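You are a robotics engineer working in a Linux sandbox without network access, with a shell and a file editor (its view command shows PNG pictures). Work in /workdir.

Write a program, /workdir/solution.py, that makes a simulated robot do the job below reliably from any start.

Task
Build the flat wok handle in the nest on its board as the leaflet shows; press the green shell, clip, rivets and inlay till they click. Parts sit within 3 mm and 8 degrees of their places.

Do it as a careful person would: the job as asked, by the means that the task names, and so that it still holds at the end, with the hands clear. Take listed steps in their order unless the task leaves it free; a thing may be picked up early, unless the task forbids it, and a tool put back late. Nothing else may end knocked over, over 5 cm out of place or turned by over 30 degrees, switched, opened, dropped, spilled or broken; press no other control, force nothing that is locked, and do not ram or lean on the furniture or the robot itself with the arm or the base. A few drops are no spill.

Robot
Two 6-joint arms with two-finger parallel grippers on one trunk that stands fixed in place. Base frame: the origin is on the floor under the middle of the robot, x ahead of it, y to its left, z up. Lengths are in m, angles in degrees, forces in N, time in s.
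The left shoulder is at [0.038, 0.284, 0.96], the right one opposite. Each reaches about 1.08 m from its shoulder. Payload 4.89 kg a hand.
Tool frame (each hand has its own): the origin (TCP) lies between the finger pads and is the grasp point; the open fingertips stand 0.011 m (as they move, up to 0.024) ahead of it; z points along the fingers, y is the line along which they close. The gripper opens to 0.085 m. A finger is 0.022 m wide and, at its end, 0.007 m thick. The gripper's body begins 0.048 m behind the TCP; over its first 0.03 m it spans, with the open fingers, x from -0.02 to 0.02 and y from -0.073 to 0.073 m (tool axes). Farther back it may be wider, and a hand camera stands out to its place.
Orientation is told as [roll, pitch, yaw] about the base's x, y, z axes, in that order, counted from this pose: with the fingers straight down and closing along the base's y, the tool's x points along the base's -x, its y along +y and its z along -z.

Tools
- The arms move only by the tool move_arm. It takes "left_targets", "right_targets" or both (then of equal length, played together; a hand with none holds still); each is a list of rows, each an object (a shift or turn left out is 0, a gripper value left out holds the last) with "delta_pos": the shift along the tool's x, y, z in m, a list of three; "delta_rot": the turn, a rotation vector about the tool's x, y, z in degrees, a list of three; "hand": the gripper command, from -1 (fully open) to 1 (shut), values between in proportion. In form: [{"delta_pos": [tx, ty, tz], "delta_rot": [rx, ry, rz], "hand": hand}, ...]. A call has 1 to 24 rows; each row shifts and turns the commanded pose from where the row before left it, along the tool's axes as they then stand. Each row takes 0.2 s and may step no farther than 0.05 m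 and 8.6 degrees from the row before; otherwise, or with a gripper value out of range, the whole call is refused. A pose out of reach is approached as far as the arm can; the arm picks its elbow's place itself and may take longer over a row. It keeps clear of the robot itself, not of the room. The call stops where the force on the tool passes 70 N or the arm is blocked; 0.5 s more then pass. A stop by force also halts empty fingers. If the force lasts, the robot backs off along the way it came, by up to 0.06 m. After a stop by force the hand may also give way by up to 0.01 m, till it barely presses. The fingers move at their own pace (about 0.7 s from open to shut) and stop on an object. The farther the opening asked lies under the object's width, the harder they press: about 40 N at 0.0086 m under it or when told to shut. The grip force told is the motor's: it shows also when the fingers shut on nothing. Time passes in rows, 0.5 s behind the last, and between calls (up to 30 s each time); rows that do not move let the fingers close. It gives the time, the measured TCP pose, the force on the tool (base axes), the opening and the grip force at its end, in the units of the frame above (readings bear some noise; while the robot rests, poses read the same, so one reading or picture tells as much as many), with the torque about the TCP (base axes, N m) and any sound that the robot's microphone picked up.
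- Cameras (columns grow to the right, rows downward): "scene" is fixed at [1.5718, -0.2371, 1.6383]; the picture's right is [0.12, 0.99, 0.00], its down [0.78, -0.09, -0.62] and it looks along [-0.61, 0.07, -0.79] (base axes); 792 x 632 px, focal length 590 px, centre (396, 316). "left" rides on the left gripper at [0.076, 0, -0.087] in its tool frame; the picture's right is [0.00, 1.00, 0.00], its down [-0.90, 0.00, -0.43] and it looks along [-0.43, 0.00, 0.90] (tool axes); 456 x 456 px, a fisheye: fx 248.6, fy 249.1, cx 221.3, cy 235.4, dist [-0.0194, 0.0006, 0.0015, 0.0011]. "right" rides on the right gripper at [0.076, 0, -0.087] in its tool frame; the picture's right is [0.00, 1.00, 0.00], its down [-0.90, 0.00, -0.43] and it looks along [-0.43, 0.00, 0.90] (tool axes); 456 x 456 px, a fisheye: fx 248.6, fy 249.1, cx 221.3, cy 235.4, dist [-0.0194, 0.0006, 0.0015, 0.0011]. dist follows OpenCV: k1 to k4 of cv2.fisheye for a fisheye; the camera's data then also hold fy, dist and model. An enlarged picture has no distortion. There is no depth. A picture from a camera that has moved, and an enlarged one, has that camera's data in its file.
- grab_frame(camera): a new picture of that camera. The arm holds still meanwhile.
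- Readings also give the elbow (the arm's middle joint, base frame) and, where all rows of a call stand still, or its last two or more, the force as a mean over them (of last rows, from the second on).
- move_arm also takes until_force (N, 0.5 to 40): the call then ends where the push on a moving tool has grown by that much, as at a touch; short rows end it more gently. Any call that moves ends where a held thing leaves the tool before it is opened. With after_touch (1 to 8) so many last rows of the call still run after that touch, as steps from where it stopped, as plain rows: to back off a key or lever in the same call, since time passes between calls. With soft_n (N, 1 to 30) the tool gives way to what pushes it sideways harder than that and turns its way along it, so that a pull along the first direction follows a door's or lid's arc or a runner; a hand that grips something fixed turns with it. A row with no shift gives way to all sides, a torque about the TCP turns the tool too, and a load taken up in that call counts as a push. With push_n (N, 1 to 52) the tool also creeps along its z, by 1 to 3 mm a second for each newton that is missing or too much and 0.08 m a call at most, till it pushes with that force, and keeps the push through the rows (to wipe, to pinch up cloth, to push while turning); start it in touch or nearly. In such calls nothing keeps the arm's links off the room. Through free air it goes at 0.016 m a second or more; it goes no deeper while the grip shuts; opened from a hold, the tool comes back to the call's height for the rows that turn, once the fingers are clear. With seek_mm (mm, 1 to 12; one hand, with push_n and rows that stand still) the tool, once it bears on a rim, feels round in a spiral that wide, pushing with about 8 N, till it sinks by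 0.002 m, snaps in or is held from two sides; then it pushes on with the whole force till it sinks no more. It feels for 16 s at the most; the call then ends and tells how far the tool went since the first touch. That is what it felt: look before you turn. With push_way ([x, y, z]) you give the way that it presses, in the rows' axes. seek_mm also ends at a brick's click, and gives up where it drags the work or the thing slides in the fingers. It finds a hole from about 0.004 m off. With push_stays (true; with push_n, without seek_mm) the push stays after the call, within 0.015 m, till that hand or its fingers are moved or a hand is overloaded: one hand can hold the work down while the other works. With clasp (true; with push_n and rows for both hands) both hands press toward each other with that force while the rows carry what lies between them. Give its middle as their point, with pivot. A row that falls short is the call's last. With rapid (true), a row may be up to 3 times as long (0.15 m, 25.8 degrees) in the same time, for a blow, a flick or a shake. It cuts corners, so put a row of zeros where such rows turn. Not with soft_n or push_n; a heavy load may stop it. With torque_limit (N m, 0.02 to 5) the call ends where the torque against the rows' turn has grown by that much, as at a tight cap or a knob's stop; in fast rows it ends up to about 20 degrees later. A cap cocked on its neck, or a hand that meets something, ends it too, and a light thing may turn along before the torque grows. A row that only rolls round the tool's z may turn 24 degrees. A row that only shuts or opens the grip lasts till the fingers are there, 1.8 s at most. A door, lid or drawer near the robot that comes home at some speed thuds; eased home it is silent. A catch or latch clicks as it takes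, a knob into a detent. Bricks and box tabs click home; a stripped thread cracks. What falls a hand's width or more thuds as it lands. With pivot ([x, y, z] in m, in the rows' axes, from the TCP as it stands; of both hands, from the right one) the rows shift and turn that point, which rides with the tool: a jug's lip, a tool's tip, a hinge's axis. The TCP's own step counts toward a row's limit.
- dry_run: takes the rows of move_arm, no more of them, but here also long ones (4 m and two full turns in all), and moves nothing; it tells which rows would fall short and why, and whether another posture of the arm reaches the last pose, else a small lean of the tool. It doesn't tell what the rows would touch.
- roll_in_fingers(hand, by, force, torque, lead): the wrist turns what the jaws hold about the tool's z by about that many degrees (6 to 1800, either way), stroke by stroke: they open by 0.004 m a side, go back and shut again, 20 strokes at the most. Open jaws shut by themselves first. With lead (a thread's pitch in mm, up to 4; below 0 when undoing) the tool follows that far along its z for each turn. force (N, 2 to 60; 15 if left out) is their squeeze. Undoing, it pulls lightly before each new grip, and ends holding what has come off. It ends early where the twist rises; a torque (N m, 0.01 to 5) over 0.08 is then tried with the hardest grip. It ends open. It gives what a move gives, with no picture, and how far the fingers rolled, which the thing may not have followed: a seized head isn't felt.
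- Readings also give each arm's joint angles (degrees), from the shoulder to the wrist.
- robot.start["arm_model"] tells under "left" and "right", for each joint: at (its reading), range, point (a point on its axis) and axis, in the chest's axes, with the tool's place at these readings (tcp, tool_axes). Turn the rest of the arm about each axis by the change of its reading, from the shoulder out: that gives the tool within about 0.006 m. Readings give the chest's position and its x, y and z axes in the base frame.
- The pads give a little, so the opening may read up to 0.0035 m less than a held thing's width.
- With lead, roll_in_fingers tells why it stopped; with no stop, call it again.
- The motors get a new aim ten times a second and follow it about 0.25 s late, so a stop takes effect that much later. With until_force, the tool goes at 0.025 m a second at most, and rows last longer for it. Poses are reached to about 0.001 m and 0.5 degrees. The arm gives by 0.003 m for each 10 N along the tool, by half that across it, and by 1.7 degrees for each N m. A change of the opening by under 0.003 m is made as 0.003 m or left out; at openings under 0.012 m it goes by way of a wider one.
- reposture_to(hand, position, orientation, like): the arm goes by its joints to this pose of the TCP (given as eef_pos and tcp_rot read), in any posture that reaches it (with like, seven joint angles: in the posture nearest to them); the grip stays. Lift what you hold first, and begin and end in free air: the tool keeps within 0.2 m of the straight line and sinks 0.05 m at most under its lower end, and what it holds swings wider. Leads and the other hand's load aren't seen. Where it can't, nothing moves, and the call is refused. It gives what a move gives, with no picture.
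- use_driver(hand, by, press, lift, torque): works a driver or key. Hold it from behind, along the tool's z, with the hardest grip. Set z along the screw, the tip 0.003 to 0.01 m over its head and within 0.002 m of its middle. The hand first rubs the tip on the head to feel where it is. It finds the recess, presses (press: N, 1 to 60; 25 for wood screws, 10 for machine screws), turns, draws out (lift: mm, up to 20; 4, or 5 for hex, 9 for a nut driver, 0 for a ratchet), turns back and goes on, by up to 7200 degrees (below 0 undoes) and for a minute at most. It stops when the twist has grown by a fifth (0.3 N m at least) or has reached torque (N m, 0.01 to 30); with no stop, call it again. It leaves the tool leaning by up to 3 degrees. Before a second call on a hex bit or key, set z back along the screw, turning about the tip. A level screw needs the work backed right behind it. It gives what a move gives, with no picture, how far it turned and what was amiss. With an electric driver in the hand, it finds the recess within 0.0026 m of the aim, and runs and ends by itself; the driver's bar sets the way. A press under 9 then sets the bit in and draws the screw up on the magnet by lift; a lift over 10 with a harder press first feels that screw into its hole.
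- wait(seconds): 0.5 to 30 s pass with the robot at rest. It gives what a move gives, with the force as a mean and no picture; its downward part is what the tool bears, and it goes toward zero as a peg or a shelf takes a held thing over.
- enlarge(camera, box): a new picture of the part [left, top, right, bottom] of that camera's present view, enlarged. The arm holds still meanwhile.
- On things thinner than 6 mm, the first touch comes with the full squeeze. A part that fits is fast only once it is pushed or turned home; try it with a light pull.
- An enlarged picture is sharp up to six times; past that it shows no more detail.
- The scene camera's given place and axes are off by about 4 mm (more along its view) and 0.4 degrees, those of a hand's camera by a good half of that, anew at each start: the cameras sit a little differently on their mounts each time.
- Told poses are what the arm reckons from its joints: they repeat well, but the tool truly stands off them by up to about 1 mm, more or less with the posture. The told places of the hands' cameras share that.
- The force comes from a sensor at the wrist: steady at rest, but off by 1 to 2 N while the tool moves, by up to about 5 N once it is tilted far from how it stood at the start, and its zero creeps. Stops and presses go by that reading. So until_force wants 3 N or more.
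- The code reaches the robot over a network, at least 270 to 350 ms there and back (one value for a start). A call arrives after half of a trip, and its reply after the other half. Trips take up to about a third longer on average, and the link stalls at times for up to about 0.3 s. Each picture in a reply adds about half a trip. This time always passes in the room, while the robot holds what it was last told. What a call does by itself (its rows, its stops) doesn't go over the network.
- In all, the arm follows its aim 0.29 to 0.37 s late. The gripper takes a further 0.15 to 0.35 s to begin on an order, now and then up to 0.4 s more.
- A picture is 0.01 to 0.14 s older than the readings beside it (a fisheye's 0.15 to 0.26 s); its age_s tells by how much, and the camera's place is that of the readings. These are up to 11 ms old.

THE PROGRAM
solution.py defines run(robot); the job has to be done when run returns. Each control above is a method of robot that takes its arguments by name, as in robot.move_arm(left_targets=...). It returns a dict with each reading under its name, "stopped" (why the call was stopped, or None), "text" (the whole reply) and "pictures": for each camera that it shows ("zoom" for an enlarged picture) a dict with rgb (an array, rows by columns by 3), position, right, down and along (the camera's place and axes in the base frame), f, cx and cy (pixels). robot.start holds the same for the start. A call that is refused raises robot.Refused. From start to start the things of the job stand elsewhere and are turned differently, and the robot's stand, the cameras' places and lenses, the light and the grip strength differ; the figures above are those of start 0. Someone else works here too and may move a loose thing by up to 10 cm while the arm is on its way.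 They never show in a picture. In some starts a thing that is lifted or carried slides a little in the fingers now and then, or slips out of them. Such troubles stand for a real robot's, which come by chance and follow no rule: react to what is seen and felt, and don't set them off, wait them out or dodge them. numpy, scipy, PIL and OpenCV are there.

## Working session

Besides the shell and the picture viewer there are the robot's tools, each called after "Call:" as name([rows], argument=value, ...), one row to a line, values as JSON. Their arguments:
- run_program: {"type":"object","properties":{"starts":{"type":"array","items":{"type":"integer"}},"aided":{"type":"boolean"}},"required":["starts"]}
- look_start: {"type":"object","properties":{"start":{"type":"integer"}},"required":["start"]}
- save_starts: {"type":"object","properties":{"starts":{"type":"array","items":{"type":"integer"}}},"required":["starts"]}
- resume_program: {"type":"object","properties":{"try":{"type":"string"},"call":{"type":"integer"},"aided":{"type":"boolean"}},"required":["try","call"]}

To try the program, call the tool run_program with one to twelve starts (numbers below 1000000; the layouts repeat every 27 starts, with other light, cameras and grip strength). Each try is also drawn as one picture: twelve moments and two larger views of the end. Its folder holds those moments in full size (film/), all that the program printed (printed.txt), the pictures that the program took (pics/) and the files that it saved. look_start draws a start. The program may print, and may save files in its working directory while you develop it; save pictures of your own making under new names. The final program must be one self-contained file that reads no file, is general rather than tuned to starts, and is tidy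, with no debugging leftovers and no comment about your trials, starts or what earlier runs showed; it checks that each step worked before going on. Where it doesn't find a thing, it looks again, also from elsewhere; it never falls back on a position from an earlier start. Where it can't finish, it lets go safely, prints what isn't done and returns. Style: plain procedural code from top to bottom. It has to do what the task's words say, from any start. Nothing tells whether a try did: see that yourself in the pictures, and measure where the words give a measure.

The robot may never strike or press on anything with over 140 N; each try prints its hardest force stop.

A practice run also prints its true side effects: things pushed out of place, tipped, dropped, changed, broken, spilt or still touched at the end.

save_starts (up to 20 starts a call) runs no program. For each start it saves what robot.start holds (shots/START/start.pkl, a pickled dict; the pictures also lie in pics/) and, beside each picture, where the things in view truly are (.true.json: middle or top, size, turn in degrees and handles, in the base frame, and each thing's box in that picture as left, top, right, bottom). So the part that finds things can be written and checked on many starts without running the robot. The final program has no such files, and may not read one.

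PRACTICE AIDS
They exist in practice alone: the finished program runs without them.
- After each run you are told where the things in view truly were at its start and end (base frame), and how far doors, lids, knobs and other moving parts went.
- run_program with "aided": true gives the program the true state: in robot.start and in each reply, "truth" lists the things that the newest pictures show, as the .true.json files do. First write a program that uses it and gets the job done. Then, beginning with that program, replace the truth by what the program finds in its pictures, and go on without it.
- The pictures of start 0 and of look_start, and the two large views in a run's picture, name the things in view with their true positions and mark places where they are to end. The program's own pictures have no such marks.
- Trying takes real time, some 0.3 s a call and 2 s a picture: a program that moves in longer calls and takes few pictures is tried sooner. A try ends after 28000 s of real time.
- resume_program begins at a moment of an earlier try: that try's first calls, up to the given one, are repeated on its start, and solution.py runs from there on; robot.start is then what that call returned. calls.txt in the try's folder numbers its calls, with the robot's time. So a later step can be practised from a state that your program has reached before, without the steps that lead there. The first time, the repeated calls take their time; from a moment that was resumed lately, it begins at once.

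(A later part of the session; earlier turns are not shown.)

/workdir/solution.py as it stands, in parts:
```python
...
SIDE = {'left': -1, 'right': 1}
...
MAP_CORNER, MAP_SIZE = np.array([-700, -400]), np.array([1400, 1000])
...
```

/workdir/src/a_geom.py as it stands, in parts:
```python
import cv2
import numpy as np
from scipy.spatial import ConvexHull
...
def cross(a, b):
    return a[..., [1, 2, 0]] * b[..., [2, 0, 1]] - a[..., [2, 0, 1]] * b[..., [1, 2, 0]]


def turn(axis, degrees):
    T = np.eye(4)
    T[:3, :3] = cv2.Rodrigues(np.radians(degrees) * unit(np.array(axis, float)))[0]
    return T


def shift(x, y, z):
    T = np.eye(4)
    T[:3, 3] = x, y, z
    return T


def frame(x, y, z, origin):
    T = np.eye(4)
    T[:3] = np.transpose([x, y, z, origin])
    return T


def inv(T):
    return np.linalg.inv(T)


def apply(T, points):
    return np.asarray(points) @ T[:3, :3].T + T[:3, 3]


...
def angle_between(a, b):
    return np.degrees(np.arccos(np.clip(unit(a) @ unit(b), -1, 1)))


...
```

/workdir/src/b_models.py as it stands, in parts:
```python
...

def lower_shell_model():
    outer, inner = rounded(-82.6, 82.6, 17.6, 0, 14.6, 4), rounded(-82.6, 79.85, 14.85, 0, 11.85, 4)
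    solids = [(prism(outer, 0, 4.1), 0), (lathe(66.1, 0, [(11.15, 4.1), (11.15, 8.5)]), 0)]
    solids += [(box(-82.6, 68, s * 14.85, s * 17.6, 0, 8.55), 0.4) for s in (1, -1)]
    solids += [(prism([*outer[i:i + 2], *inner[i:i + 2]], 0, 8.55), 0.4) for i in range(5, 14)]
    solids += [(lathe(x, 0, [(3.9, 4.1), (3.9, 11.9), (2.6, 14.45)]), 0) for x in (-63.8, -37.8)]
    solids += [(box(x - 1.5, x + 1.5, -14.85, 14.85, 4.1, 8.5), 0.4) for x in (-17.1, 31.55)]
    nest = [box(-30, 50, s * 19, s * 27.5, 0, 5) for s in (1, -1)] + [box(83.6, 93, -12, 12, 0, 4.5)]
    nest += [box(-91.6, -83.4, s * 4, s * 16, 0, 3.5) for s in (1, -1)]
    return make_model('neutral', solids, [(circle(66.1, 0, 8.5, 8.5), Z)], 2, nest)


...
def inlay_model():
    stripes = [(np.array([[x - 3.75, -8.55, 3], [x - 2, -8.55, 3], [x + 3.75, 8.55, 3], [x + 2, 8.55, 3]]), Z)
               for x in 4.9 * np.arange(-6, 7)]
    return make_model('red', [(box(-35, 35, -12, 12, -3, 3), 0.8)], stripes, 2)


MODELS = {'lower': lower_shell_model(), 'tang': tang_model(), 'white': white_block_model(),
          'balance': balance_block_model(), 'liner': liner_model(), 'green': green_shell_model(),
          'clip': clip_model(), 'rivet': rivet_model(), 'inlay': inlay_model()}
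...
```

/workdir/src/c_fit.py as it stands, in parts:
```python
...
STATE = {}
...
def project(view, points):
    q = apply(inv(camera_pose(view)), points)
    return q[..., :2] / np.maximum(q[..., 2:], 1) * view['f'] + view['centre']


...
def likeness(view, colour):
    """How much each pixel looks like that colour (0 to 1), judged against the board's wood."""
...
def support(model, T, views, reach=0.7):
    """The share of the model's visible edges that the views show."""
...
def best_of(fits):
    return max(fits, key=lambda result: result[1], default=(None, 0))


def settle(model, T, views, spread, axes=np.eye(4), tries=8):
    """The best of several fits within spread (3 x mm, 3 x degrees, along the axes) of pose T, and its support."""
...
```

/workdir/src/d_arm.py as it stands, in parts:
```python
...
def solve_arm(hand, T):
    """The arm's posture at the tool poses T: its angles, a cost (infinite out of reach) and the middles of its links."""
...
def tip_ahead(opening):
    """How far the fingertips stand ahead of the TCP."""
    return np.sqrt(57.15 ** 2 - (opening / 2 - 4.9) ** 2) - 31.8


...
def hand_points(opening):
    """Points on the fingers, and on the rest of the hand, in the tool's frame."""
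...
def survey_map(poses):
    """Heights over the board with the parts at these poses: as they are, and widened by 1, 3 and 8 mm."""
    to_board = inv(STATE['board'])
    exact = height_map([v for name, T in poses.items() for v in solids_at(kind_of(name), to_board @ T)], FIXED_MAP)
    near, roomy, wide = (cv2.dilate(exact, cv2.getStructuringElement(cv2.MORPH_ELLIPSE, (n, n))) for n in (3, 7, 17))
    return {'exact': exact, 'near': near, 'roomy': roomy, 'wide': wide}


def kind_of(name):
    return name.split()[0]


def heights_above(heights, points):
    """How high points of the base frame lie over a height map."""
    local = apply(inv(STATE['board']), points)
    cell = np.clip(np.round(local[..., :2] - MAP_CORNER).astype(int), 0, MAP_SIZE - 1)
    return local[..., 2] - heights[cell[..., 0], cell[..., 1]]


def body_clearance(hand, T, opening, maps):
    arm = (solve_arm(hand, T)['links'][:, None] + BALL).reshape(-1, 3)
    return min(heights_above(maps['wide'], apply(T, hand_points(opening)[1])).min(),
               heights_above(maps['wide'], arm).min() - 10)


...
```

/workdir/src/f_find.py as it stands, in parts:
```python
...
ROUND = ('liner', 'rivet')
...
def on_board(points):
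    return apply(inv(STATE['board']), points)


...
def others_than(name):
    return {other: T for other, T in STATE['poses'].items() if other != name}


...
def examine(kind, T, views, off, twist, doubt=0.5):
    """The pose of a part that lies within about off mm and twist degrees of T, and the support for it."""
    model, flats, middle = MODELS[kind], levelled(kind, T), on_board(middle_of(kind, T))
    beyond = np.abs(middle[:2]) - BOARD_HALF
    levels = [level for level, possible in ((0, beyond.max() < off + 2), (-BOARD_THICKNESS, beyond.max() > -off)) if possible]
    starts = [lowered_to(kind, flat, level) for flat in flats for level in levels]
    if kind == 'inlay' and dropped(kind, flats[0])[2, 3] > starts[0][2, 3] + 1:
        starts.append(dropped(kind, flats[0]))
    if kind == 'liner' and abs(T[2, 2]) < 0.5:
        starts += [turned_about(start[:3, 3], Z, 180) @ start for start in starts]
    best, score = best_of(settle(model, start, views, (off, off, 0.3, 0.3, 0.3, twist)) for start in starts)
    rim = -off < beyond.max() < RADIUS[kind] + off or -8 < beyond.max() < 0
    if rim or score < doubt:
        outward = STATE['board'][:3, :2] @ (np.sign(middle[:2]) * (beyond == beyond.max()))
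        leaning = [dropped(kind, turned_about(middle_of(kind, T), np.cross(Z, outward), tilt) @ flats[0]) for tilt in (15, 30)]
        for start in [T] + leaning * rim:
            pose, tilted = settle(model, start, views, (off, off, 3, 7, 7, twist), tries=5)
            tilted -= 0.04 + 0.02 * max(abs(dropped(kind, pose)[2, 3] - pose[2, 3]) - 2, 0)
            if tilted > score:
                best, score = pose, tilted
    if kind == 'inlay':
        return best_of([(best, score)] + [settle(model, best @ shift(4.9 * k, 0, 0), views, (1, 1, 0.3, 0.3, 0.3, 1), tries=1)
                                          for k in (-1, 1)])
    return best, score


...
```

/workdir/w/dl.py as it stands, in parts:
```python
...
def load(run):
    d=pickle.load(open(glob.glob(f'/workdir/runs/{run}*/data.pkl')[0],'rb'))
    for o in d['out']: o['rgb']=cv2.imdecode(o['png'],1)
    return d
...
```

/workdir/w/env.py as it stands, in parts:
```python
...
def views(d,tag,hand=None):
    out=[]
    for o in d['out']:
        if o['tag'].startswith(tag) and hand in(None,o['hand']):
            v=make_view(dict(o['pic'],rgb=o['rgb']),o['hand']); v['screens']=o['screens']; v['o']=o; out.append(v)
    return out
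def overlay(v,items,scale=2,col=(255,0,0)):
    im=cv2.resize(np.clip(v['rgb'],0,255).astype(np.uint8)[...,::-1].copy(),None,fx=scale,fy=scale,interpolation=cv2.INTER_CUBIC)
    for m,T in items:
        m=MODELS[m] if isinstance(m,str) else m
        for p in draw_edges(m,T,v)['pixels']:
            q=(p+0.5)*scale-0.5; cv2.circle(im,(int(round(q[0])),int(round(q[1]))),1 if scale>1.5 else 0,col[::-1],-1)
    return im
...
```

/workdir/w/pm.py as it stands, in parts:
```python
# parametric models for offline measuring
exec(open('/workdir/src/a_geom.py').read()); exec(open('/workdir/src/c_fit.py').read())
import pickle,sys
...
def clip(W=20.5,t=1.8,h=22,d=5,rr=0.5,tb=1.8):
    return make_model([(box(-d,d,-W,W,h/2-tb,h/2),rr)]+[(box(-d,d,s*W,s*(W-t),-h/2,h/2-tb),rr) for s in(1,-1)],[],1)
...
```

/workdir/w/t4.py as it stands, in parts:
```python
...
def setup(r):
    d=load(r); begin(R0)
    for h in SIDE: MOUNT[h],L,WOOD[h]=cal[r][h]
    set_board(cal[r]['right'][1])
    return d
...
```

```bash
cd /workdir; sed -i 's/for start in \[T\] + leaning \* rim:/for start in [T] + (leaning if rim else []):/' src/f_find.py
(python w/t4.py > w/t4.log 2>&1; python w/t6.py > w/t6.log 2>&1) &
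mkdir -p new; cat > new/g_plan.py <<'E'


# ---------------------------------------------------------------- choosing a grasp

# Where each kind can be gripped: middle and half size of the block between the pads, the closing axis and a cost.
GRIPS = {'tang': [((-35.5, 0, 18), (1.03, 20, 9), 0, 0), ((0, 0, 1.4), (28, 11, 1.4), 1, 4)],
         'white': [((0, 0, 0), (21, 11.5, 5.85), 1, 0), ((0, 0, 0), (24, 8.5, 5.85), 0, 2), ((0, 0, 0), (24, 11.5, 5.85), 2, 3)],
         'balance': [((0, 0, 0), (20, 13.5, 5.5), 1, 0), ((0, 0, 0), (22, 11.5, 5.5), 0, 2), ((0, 0, 0), (20, 11.5, 7), 2, 3)],
         'liner': [((0, 0, 0), (0, 7.65, 8.6), 1, 0), ((0, 0, 0), (6, 6, 9.6), 2, 3)],
         'green': [((x, 0, 7.2), (20, 18, 7.2), 1, abs(x) / 12) for x in (0, -35, 35)] + [((0, 0, 7.2), (20, 18, 7.8), 2, 5)],
         'clip': [((0, 0, 0), (5, 20.4, 10.9), 1, 0), ((0, 0, 10), (5, 18, 0.9), 0, 4), ((0, 0, 10), (5, 10, 0.9), 2, 4)],
         'rivet': [((0, 0, 2.9), (0, 6, 2.9), 1, 0), ((0, 0, -3.2), (0, 3.35, 3.2), 1, 4), ((0, 0, -0.7), (2, 2, 7.35), 2, 5)],
         'inlay': [((0, 0, 0), (30, 12, 3), 1, 0), ((0, 0, 0), (35, 11, 3), 0, 3), ((0, 0, 0), (30, 11, 3), 2, 3)]}
# Room for each finger beside the part, and what it costs to make do with it when picking up and when letting go.
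ROOMS = np.array([7, 4.5, 3.2, 2.2])
PICK_COSTS, RELEASE_COSTS = np.array([0, 1, 2.5, 5]), np.array([0, 0, 0.3, 1])
HALF_TURN = turn(Z, 180)


def depth_in_pad(x, z):
    """How far points lie inside a pad's outline, with z counted from its tip."""
    qx, qz = np.abs(x) - 6.3, z + 4.7
    return 4.7 - np.hypot(np.maximum(qx, 0), np.maximum(qz, 0)) - np.minimum(np.maximum(qx, qz), 0)


def stances_of(kind):
    """The ways to set the pads on a part: for each grip and lean, the tool's poses in the part's frame and their costs."""
    model, stances = MODELS[kind], []
    places = np.mgrid[-15:15.1:1 if kind == 'rivet' else 1.5, -6:13.1:1].reshape(2, -1).T
    for middle, half, axis, cost in GRIPS[kind]:
        closing, width = np.eye(3)[axis], 2 * half[axis]
        ahead = -X if axis == 2 else -Z
        face = np.unique(np.mgrid[-1:1:15j, -1:1:15j, -1:1:15j].reshape(3, -1).T * half * (1 - closing), axis=0)
        bulges = model['edges'][::2, :3] - middle
        bulges = bulges[np.abs(bulges[:, axis]) > half[axis] + 0.5]
        leans = []
        for lean in np.arange(0, 360, 5 if kind == 'rivet' else 15):
            axes = shift(*middle) @ turn(closing, lean) @ frame(np.cross(closing, ahead), closing, ahead, np.zeros(3))
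            on_face, on_bulges = ((points @ axes[:3, [0, 2]]).T[:, None] - places.T[..., None] for points in (face, bulges))
            held = np.clip(depth_in_pad(*on_face) / 1.2, 0, 1) * (depth_in_pad(*on_bulges).max(1, initial=-9) < -1)[:, None]
            leans.append((axes, held.mean(1), held @ (face @ axes[:3, 0]) / (held.sum(1) + 1e-6)))
        most = max(cover.max() for _, cover, _ in leans)
        for axes, cover, lever in leans:
            good = cover > 0.3 * most
            if good.any():
                tools = np.repeat(axes[None], good.sum(), axis=0)
                tools[:, :3, 3] = apply(axes, np.c_[places[good, 0], np.zeros(good.sum()), places[good, 1] - tip_ahead(width)])
                costs = cost + 5 * (1 - cover[good] / most) ** 2 + (lever[good] / 6) ** 2 + (places[good, 0] / 12) ** 2
                stances.append({'tools': tools, 'costs': costs, 'width': width})
    return stances


def finger_outlines(width):
    """Points round both fingers as they open from that width, in slices, and the room beside the part that each needs."""
    pad = np.array([(11 * x, z) for x in (-1, 1) for z in np.arange(-37, -4, 4)] + [(x, 0) for x in np.linspace(-6.3, 6.3, 6)]
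                   + [(s * (6.3 + 4.7 * np.sin(a)), 4.7 * np.cos(a) - 4.7) for s in (-1, 1) for a in (0.5, 1.05)])
    link = np.array([(7.5 * x, z) for x in (-1, 1) for z in np.arange(-42.5, -6, 4)] + [(x, -6.5) for x in (-4, 0, 4)])
    offsets = np.r_[0, 3.2, 6.5, 6.5 + ROOMS[::-1]]
    slices = []
    for offset in offsets:
        tip = tip_ahead(width + 2 * max(offset - 6.5, 0))
        slices.append([(x, s * (width / 2 + offset + out), tip + z) for outline, out in ((pad, 0), (link, 6.5))
                       for x, z in outline for s in (1, -1)])
    return np.array(slices)


def finger_costs(tools, outlines, maps, room_costs):
    """For tool poses that differ in place only: what the fingers' nearness to other things costs, and their room."""
    tools = inv(STATE['board']) @ tools
    points = np.float32(outlines @ tools[0, :3, :3].T) + np.float32(tools[:, None, None, :3, 3] - [*MAP_CORNER - 0.5, 0])
    cells = np.int32(points[..., 0]) * MAP_SIZE[1] + np.int32(points[..., 1])
    near, roomy = (np.minimum.accumulate((points[..., 2] - maps[key].take(cells, mode='clip')).min(2), axis=1)[:, :2:-1]
                   for key in ('near', 'roomy'))
    costs = np.where(near > 0.6, room_costs + (np.maximum(2.6 - near, 0) / 1.4) ** 2 + 1.5 * (roomy < 0.5), np.inf)
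    return costs.min(1), ROOMS[costs.argmin(1)]


def reach_costs(tools, steepest):
    """What it costs each hand to take each of the tool poses, as it is and turned half round."""
    lean, skew = angle_between(tools[:, :3, 2], -Z), np.degrees(np.arcsin(np.clip(np.abs(tools[:, 2, 1]), 0, 1)))
    both = np.array([tools, tools @ HALF_TURN])
    own = np.where((lean < steepest) & (skew < 42), (lean / 35) ** 2 + (skew / 20) ** 2, np.inf)
    return np.array([solve_arm(hand, both)['cost'] + own for hand in SIDE])


def body_cost(hand, T, opening, maps):
    """What the nearness of the palm, the wrist and the arm to other things costs, also on the way in and out."""
    reach = solve_arm(hand, np.array([T, shift(0, 0, 45) @ T]))['cost'].max()
    if not np.isfinite(reach) or heights_above(maps['roomy'], apply(T, hand_points(opening)[1])).min() < 2:
        return np.inf
    room = body_clearance(hand, T, opening, maps)
    return np.inf if room < -12 else (max(6 - room, 0) / 8) ** 2


def alike(kind, T):
    """T, and the other poses in which the part is the same."""
    if kind in ROUND:
        level = np.degrees(np.arctan2(-T[2, 0], T[2, 1])) + 180 * (abs(T[2, 2]) > 0.97) * 0
        return [T @ turn(Z, level + 90 + spin) for spin in range(0, 360, 15)]
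    return [T, T @ HALF_TURN] if kind in ('white', 'balance', 'clip', 'inlay') else [T]


def choose_grasp(name, goals, short=0):
    """The cheapest way to take the part to one of the goal poses, letting go up to short mm above it; or None."""
    kind, pose = kind_of(name), STATE['poses'][name]
    starts, goals = np.array(alike(kind, pose)[:12] if kind in ROUND else [pose]), np.array(goals)
    around, with_part = survey_map(others_than(name)), survey_map(STATE['poses'])
    hands, raised = list(SIDE), shift(0, 0, short) @ goals
    switch = np.array([0.7 * (hand != STATE['busy']) + 0.7 * (hand == 'left') for hand in hands])[:, None, None]
    options = []
    for stance in STANCES[kind]:
        usual = stance['tools'][np.argmin(stance['costs'])]
        picks, places = reach_costs(starts @ usual, 70) + switch, reach_costs(raised @ usual, 93)
        options.append(((picks.min(2) + places.min(2)).min() + stance['costs'].min(), stance, picks, places))
    best = {'cost': 40}
    for bound, stance, picks, places in sorted(options, key=lambda option: option[0]):
        if bound >= best['cost']:
            break
        tools, width = stance['tools'], stance['width']
        outlines, tables = finger_outlines(width), []
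        for poses, reach, room_costs in ((starts, picks, PICK_COSTS), (raised, places, RELEASE_COSTS)):
            least = reach.min((0, 1))
            tried = [i for i in np.argsort(least)[:14] if least[i] < least.min() + best['cost'] - bound]
            tables.append({i: finger_costs(poses[i] @ tools, outlines, around, room_costs) for i in tried})
        ways = []
        for (i, (at_pick, pick_rooms)), (j, (at_place, place_rooms)) in product(tables[0].items(), tables[1].items()):
            costs = stance['costs'] + at_pick + at_place
            k = np.argmin(costs)
            ways += [(costs[k] + picks[h, f, i] + places[h, f, j], h, f, i, j, k, pick_rooms[k], place_rooms[k])
                     for h, f in np.ndindex(2, 2)]
        for cost, h, f, i, j, k, pick_room, place_room in sorted(ways)[:25]:
            if cost >= best['cost']:
                break
            grip, opening, release = tools[k] @ turn(Z, 180 * f), width + 2 * pick_room, width + 2 * place_room
            cost += body_cost(hands[h], starts[i] @ grip, opening, with_part) + body_cost(hands[h], raised[j] @ grip, release, around)
            if cost < best['cost']:
                best = {'cost': cost, 'hand': hands[h], 'grip': grip, 'from': starts[i], 'to': goals[j],
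                        'width': width, 'opening': opening, 'release': release}
    return best if 'hand' in best else None


STANCES = {kind: stances_of(kind) for kind in GRIPS}
E
sleep 420; cat w/t4.log
```

```text
start27 | in 0.79/0.57 0.2 | gr 0.45/0.31 1.1 | li 0.43/0.00 0.9 | ri 0.57/0.48 0.6 | ri 0.48/0.00 1.0 | wh 0.72/0.33 1.0 | ta 0.74/0.00 1.5 | ba 0.60/0.00 1.2 | cl 0.58/0.33 0.9 43
start9 | in 0.63/0.48 1.2 | gr 0.42/0.27 2.3 | li 0.52/0.00 2.6 | ri 0.52/0.51 2.9 | ri 0.51/0.00 2.4 | wh 0.54/0.28 2.6 | ta 0.48/0.00 3.3 | ba 0.42/0.36 2.8 | cl 0.51/0.22 3.0 57
start28 | in 0.76/0.54 1.1 | gr 0.45/0.33 1.7 | li 0.42/0.00 2.0 | ri 0.51/0.48 1.2 | ri 0.48/0.00 1.1 | wh 0.70/0.30 1.3 | ta 0.57/0.00 1.7 | ba 0.49/0.00 1.7 | cl 0.70/0.00 2.1 26
start43 | in 0.79/0.55 0.5 | gr 0.46/0.31 0.5 | li 0.54/0.00 0.6 | ri 0.59/0.48 1.0 | ri 0.48/0.00 0.6 | wh 0.74/0.32 1.0 | ta 0.68/0.00 1.0 | ba 0.58/0.00 0.4 | cl 0.73/0.00 0.5 28
start38 | in 0.50/0.44 1.1 | gr 0.48/0.40 2.4 | li 0.38/0.00 2.8 | ri 0.45/0.44 3.3 | ri 0.44/0.00 3.4 | wh 0.61/0.36 2.8 | ta 0.45/0.25 2.3 | ba 0.59/0.00 3.4 | cl 0.54/0.00 2.7 48
start52 | in 0.75/0.00 1.2 | gr 0.44/0.32 0.9 | li 0.63/0.00 0.8 | ri 0.54/0.53 1.8 | ri 0.53/0.00 1.5 | wh 0.76/0.30 0.8 | ta 0.52/0.00 1.8 | ba 0.51/0.00 1.1 | cl 0.64/0.29 1.1 31
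start47 | in 0.67/0.46 0.9 | gr 0.46/0.34 1.7 | li 0.49/0.00 3.1 | ri 0.61/0.38 2.3 | ri 0.38/0.28 1.9 | wh 0.51/0.37 2.2 | ta 0.51/0.34 2.2 | ba 0.55/0.00 2.3 | cl 0.53/0.36 2.0 61
start29 | in 0.82/0.57 2.0 | gr 0.46/0.34 3.3 | li 0.59/0.00 2.9 | ri 0.61/0.33 2.8 | ri 0.39/0.16 4.9!! | wh 0.70/0.00 2.9 | ta 0.60/0.00 2.7 | ba 0.64/0.00 2.7 | cl 0.63/0.00 3.0 37
start31 | in 0.74/0.53 1.5 | gr 0.46/0.32 1.4 | li 0.44/0.00 3.1 | ri 0.42/0.11 1.8 | ri 0.37/0.17 2.1 | wh 0.65/0.00 2.5 | ta 0.54/0.00 1.9 | ba 0.57/0.00 2.1 | cl 0.58/0.00 1.5 29
start32 | in 0.79/0.56 0.9 | gr 0.57/0.37 2.5 | li 0.40/0.02 1.6 | ri 0.58/0.54 1.2 | ri 0.54/0.00 1.9 | wh 0.63/0.27 2.5 | ta 0.65/0.00 2.4 | ba 0.52/0.37 3.0 | cl 0.67/0.00 2.3 24
start33 | in 0.62/0.59 10.2!! | gr 0.49/0.34 0.6 | li 0.41/0.00 0.8 | ri 0.54/0.52 1.2 | ri 0.52/0.00 1.1 | wh 0.63/0.32 1.0 | ta 0.69/0.00 1.2 | ba 0.56/0.00 0.9 | cl 0.59/0.00 1.2 23
start35 | in 0.73/0.00 1.3 | gr 0.50/0.34 2.3 | li 0.53/0.00 2.0 | ri 0.55/0.53 2.0 | ri 0.53/0.00 1.5 | wh 0.68/0.00 1.8 | ta 0.53/0.00 1.5 | ba 0.55/0.00 1.7 | cl 0.63/0.00 2.3 24
start34 | in 0.64/0.52 0.6 | gr 0.47/0.33 0.4 | li 0.29/0.00 1.2 | ri 0.46/0.41 0.8 | ri 0.41/0.25 1.3 | wh 0.66/0.39 0.3 | ta 0.59/0.00 0.9 | ba 0.48/0.25 1.2 | cl 0.56/0.00 0.6 36
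start37 | in 0.62/0.57 10.1!! | gr 0.43/0.30 1.1 | li 0.46/0.00 1.6 | ri 0.61/0.26 1.3 | ri 0.41/0.26 5.8!! | wh 0.66/0.41 1.3 | ta 0.60/0.00 1.3 | ba 0.50/0.00 2.0 | cl 0.60/0.00 1.5 27
start40 | in 0.62/0.47 0.5 | gr 0.52/0.39 0.7 | li 0.40/0.00 1.0 | ri 0.52/0.50 1.0 | ri 0.50/0.00 0.6 | wh 0.66/0.38 0.6 | ta 0.71/0.00 0.8 | ba 0.57/0.00 0.8 | cl 0.47/0.24 1.2 36
start42 | in 0.64/0.62 10.3!! | gr 0.43/0.31 2.3 | li 0.45/0.00 1.7 | ri 0.72/0.58 2.6 | ri 0.58/0.00 1.6 | wh 0.74/0.00 1.5 | ta 0.61/0.00 2.3 | ba 0.64/0.00 1.8 | cl 0.64/0.00 1.7 25
start45 | in 0.63/0.47 0.9 | gr 0.38/0.30 1.0 | li 0.52/0.00 1.3 | ri 0.58/0.48 0.9 | ri 0.48/0.00 1.1 | wh 0.61/0.30 1.1 | ta 0.53/0.00 1.6 | ba 0.65/0.00 1.1 | cl 0.58/0.00 0.9 28
start51 | in 0.80/0.56 1.3 | gr 0.47/0.35 2.8 | li 0.44/0.00 2.0 | ri 0.57/0.50 2.2 | ri 0.50/0.00 3.0 | wh 0.77/0.38 2.6 | ta 0.54/0.00 2.8 | ba 0.62/0.00 3.2 | cl 0.71/0.00 2.9 28
start49 | in 0.76/0.53 0.6 | gr 0.37/0.27 0.6 | li 0.58/0.00 1.4 | ri 0.60/0.56 1.5 | ri 0.56/0.00 0.8 | wh 0.78/0.35 1.5 | ta 0.60/0.00 1.1 | ba 0.60/0.00 1.6 | cl 0.51/0.32 1.4 46
```

```bash
cd /workdir; python - <<'E'
def sub(f,a,b):
    s=open(f).read(); assert s.count(a)==1,(f,a,s.count(a)); open(f,'w').write(s.replace(a,b))
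sub('src/f_find.py','''        return best_of([(best, score)] + [settle(model, best @ shift(4.9 * k, 0, 0), views, (1, 1, 0.3, 0.3, 0.3, 1), tries=1)
                                          for k in (-1, 1)])
''','''        by_stripes = [best @ shift(STRIPE_PITCH * k, 0, 0) for k in range(-4, 5)]
        best = max(by_stripes, key=lambda pose: support(model, pose, views, 1.2))
        return settle(model, best, views, (1, 1, 0.3, 0.3, 0.3, 1), tries=1)
''')
sub('src/b_models.py','for x in 4.9 * np.arange(-6, 7)]','for x in STRIPE_PITCH * np.arange(-6, 7)]')
sub('src/b_models.py','def lower_shell_model','STRIPE_PITCH = 4.9\n\n\ndef lower_shell_model')
sub('src/a_geom.py','import cv2\n','from itertools import product\n\nimport cv2\n')
sub('new/g_plan.py','''        level = np.degrees(np.arctan2(-T[2, 0], T[2, 1])) + 180 * (abs(T[2, 2]) > 0.97) * 0
        return [T @ turn(Z, level + 90 + spin) for spin in range(0, 360, 15)]''','''        level = np.degrees(np.arctan2(T[2, 1], T[2, 0])) if abs(T[2, 2]) < 0.99 else 0
        return [T @ turn(Z, level + spin) for spin in range(0, 360, 15)]''')
E
sleep 100; cat w/t6.log
```

```text
start9 | ta 0.53/0.02/0.04 0.8 | wh 0.58/0.04/0.04 1.1 | ba 0.56/0.06/0.00 1.6 t4 | li 0.65/0.00/0.03 0.8 | cl 0.80/0.07/0.07 0.9 | ri 0.44/0.00/0.05 1.4 | ri 0.50/0.00/0.02 1.7 | gr 0.45/0.05/0.01 1.4 16
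start27 | ta 0.73/0.11/0.02 0.4 | wh 0.89/0.36/0.03 0.6 | ba 0.54/0.28/0.02 1.0 | li 0.73/0.00/0.05 0.5 | cl 0.76/0.26/0.16 0.8 | ri 0.62/0.00/0.06 1.0 | ri 0.52/0.00/0.06 1.0 | gr 0.49/0.20/0.02 0.2 17
start28 | ta 0.70/0.11/0.01 0.4 | wh 0.79/0.10/0.03 1.3 | ba 0.60/0.04/0.02 0.8 | li 0.74/0.00/0.05 1.3 | cl 0.67/0.08/0.15 0.6 | ri 0.68/0.00/0.04 1.3 | ri 0.54/0.00/0.07 0.6 | gr 0.45/0.29/0.01 1.0 19
start38 | ta 0.48/0.20/0.05 1.7 | wh 0.64/0.09/0.06 1.0 | ba 0.64/0.12/0.03 2.3 | li 0.67/0.00/0.04 1.4 | cl 0.76/0.04/0.23 1.3 | ri 0.70/0.00/0.08 0.7 | ri 0.55/0.00/0.03 1.3 | gr 0.45/0.05/0.02 0.9 19
start47 | ta 0.66/0.20/0.03 0.9 | wh 0.76/0.03/0.06 0.9 | ba 0.53/0.16/0.02 0.6 | li 0.70/0.00/0.04 0.9 | cl 0.68/0.22/0.10 1.0 | ri 0.41/0.00/0.03 0.8 | ri 0.72/0.00/0.05 1.2 | gr 0.50/0.14/0.02 1.0 13
start43 | ta 0.68/0.10/0.02 1.0 | wh 0.92/0.49/0.07 0.8 | ba 0.52/0.25/0.03 0.4 | li 0.68/0.00/0.04 0.5 | cl 0.85/0.42/0.22 0.6 | ri 0.56/0.00/0.05 0.8 | ri 0.62/0.00/0.06 0.7 | gr 0.43/0.31/0.01 0.3 18
start52 | ta 0.56/0.15/0.03 1.2 | wh 0.84/0.06/0.05 0.1 | ba 0.58/0.04/0.01 0.6 | li 0.75/0.00/0.08 0.7 | cl 0.80/0.07/0.11 0.4 | ri 0.67/0.00/0.05 0.9 | ri 0.67/0.00/0.09 0.4 | gr 0.46/0.16/0.02 0.2 14
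start29 | ta 0.79/0.02/0.04 1.1 | wh 0.79/0.08/0.04 1.6 | ba 0.63/0.25/0.02 1.7 | li 0.64/0.00/0.03 1.8 | cl 0.70/0.36/0.09 1.7 | ri 0.39/0.00/0.03 6.3 t45 | ri 0.62/0.00/0.06 1.1 | gr 0.41/0.31/0.01 1.4 15
start31 | ta 0.63/0.03/0.03 0.5 | wh 0.80/0.06/0.05 1.4 | ba 0.56/0.11/0.01 1.0 | li 0.72/0.00/0.05 1.8 | cl 0.78/0.20/0.06 0.4 | ri 0.64/0.00/0.05 0.5 | ri 0.58/0.00/0.05 0.5 | gr 0.46/0.03/0.02 0.8 17
start32 | ta 0.63/0.05/0.01 1.5 | wh 0.80/0.08/0.04 1.3 | ba 0.59/0.07/0.08 0.8 | li 0.73/0.00/0.03 0.5 | cl 0.78/0.04/0.22 1.2 | ri 0.58/0.00/0.10 0.9 | ri 0.54/0.00/0.05 0.9 | gr 0.43/0.08/0.01 1.0 18
start33 | ta 0.76/0.07/0.02 1.5 | wh 0.73/0.27/0.07 1.2 | ba 0.51/0.20/0.02 0.8 | li 0.76/0.00/0.03 1.1 | cl 0.76/0.28/0.26 0.9 | ri 0.56/0.00/0.08 1.4 | ri 0.59/0.00/0.05 1.2 | gr 0.38/0.16/0.01 0.9 21
start34 | ta 0.67/0.21/0.02 0.7 | wh 0.83/0.10/0.10 0.3 | ba 0.63/0.23/0.03 1.4 | li 0.79/0.00/0.04 1.0 | cl 0.70/0.25/0.30 1.1 | ri 0.49/0.00/0.05 0.5 | ri 0.58/0.00/0.08 1.9 | gr 0.39/0.18/0.01 0.6 19
start35 | ta 0.66/0.17/0.04 1.4 | wh 0.86/0.04/0.03 1.3 | ba 0.55/0.05/0.01 0.3 | li 0.75/0.00/0.04 0.9 | cl 0.75/0.08/0.19 1.3 | ri 0.59/0.00/0.02 0.4 | ri 0.56/0.00/0.05 1.0 | gr 0.46/0.16/0.01 0.9 15
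start37 | ta 0.72/0.18/0.03 0.7 | wh 0.82/0.29/0.04 0.7 | ba 0.51/0.28/0.03 0.8 | li 0.68/0.00/0.03 1.0 | cl 0.83/0.10/0.36 0.8 | ri 0.57/0.00/0.05 0.6 | ri 0.20/0.00/0.02 0.6 | gr 0.39/0.06/0.01 0.7 19
start40 | ta 0.51/0.06/0.02 0.6 | wh 0.79/0.18/0.06 0.6 | ba 0.55/0.13/0.04 1.5 | li 0.66/0.00/0.02 0.6 | cl 0.65/0.14/0.11 1.7 | ri 0.71/0.00/0.06 0.6 | ri 0.39/0.00/0.07 0.5 | gr 0.41/0.02/0.02 0.3 18
start42 | ta 0.60/0.15/0.05 0.3 | wh 0.83/0.37/0.04 1.4 | ba 0.53/0.31/0.05 1.0 | li 0.77/0.00/0.04 0.5 | cl 0.76/0.07/0.08 1.7 | ri 0.74/0.00/0.05 1.4 | ri 0.65/0.00/0.03 0.8 | gr 0.45/0.02/0.01 1.0 18
start45 | ta 0.67/0.03/0.04 0.9 | wh 0.70/0.34/0.04 1.4 | ba 0.59/0.29/0.04 1.0 | li 0.65/0.00/0.03 0.7 | cl 0.84/0.32/0.26 1.0 | ri 0.45/0.00/0.03 0.5 | ri 0.60/0.00/0.08 1.3 | gr 0.46/0.17/0.02 1.4 20
start49 | ta 0.66/0.07/0.02 1.4 | wh 0.76/0.24/0.06 0.9 | ba 0.58/0.08/0.01 0.6 | li 0.77/0.00/0.02 1.1 | cl 0.67/0.27/0.08 1.2 | ri 0.55/0.00/0.06 1.2 | ri 0.49/0.00/0.04 1.2 | gr 0.45/0.13/0.02 0.7 18
start51 | ta 0.48/0.13/0.03 1.5 | wh 0.83/0.43/0.03 1.5 | ba 0.55/0.26/0.00 1.7 t3 | li 0.66/0.00/0.04 0.9 | cl 0.82/0.07/0.21 1.8 | ri 0.65/0.00/0.02 0.5 | ri 0.68/0.00/0.04 1.1 | gr 0.44/0.14/0.01 1.5 19
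```

```bash
cd /workdir; cat > w/v4.py <<'E'
exec(open('/workdir/w/t4.py').read().split('def work')[0])
P=pickle.load(open('/workdir/w/poses2.pkl','rb'))
ims=[]
for r in ('010_start29','010_start37','010_start40','009_start47','010_start45','008_start9'):
    d=setup(r); vs=views(d,'black push')
    for a,b in zip(vs[::2],vs[1::2]):
        c=1000*np.array(a['o']['truth']['centre']); T=min([P[r][n] for n in P[r] if n[0]=='r'],key=lambda T:np.linalg.norm(T[:3,3]-c))
        if support(MODELS['rivet'],T,[a,b])>0.47: continue
        print(r,a['o']['truth'],on_board(c))
        row=[]
        for v in(a,b):
            x,y=np.int32(project(v,c)); f=lambda im,k=1:cv2.resize(im[max(k*(y-90),0):k*(y+90),max(k*(x-90),0):k*(x+90)],(270,270))
            row+=[f(overlay(v,[],2),2),f(overlay(v,[('rivet',T)],2),2),f(cv2.cvtColor(np.uint8(255*likeness(v,'black')),8))]
        ims.append(np.hstack(row))
cv2.imwrite('/workdir/w/a.png',np.vstack(ims))
E
python w/v4.py
```

```text
010_start29 {'name': 'black push rivet', 'centre': [0.603, 0.202, 0.755], 'size': [0.012, 0.012, 0.015], 'yaw': 176.0, 'tilt': 67, 'foot_top_z': [0.745, 0.766]} [-262.25   58.79   -4.  ]
010_start37 {'name': 'black push rivet', 'centre': [0.683, 0.241, 0.765], 'size': [0.012, 0.012, 0.015], 'yaw': 113.0, 'tilt': 94, 'foot_top_z': [0.758, 0.772]} [-182.95   91.76    6.  ]
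010_start37 {'name': 'black push rivet', 'centre': [0.709, 0.019, 0.765], 'size': [0.012, 0.012, 0.015], 'yaw': -104.0, 'tilt': 94, 'foot_top_z': [0.758, 0.772]} [ -7.02 -46.11   6.  ]
010_start40 {'name': 'black push rivet', 'centre': [0.975, -0.106, 0.765], 'size': [0.012, 0.012, 0.015], 'yaw': -85.0, 'tilt': 94, 'foot_top_z': [0.758, 0.772]} [119.79 104.62   6.  ]
009_start47 {'name': 'black push rivet', 'centre': [0.838, -0.002, 0.758], 'size': [0.012, 0.012, 0.015], 'yaw': 120.0, 'tilt': 180, 'foot_top_z': [0.75, 0.765]} [ 49.55 130.59  -1.  ]
008_start9 {'name': 'black push rivet', 'centre': [0.663, 0.092, 0.765], 'size': [0.012, 0.012, 0.015], 'yaw': 120.0, 'tilt': 94, 'foot_top_z': [0.758, 0.773]} [-240.55  -27.99    6.  ]
```

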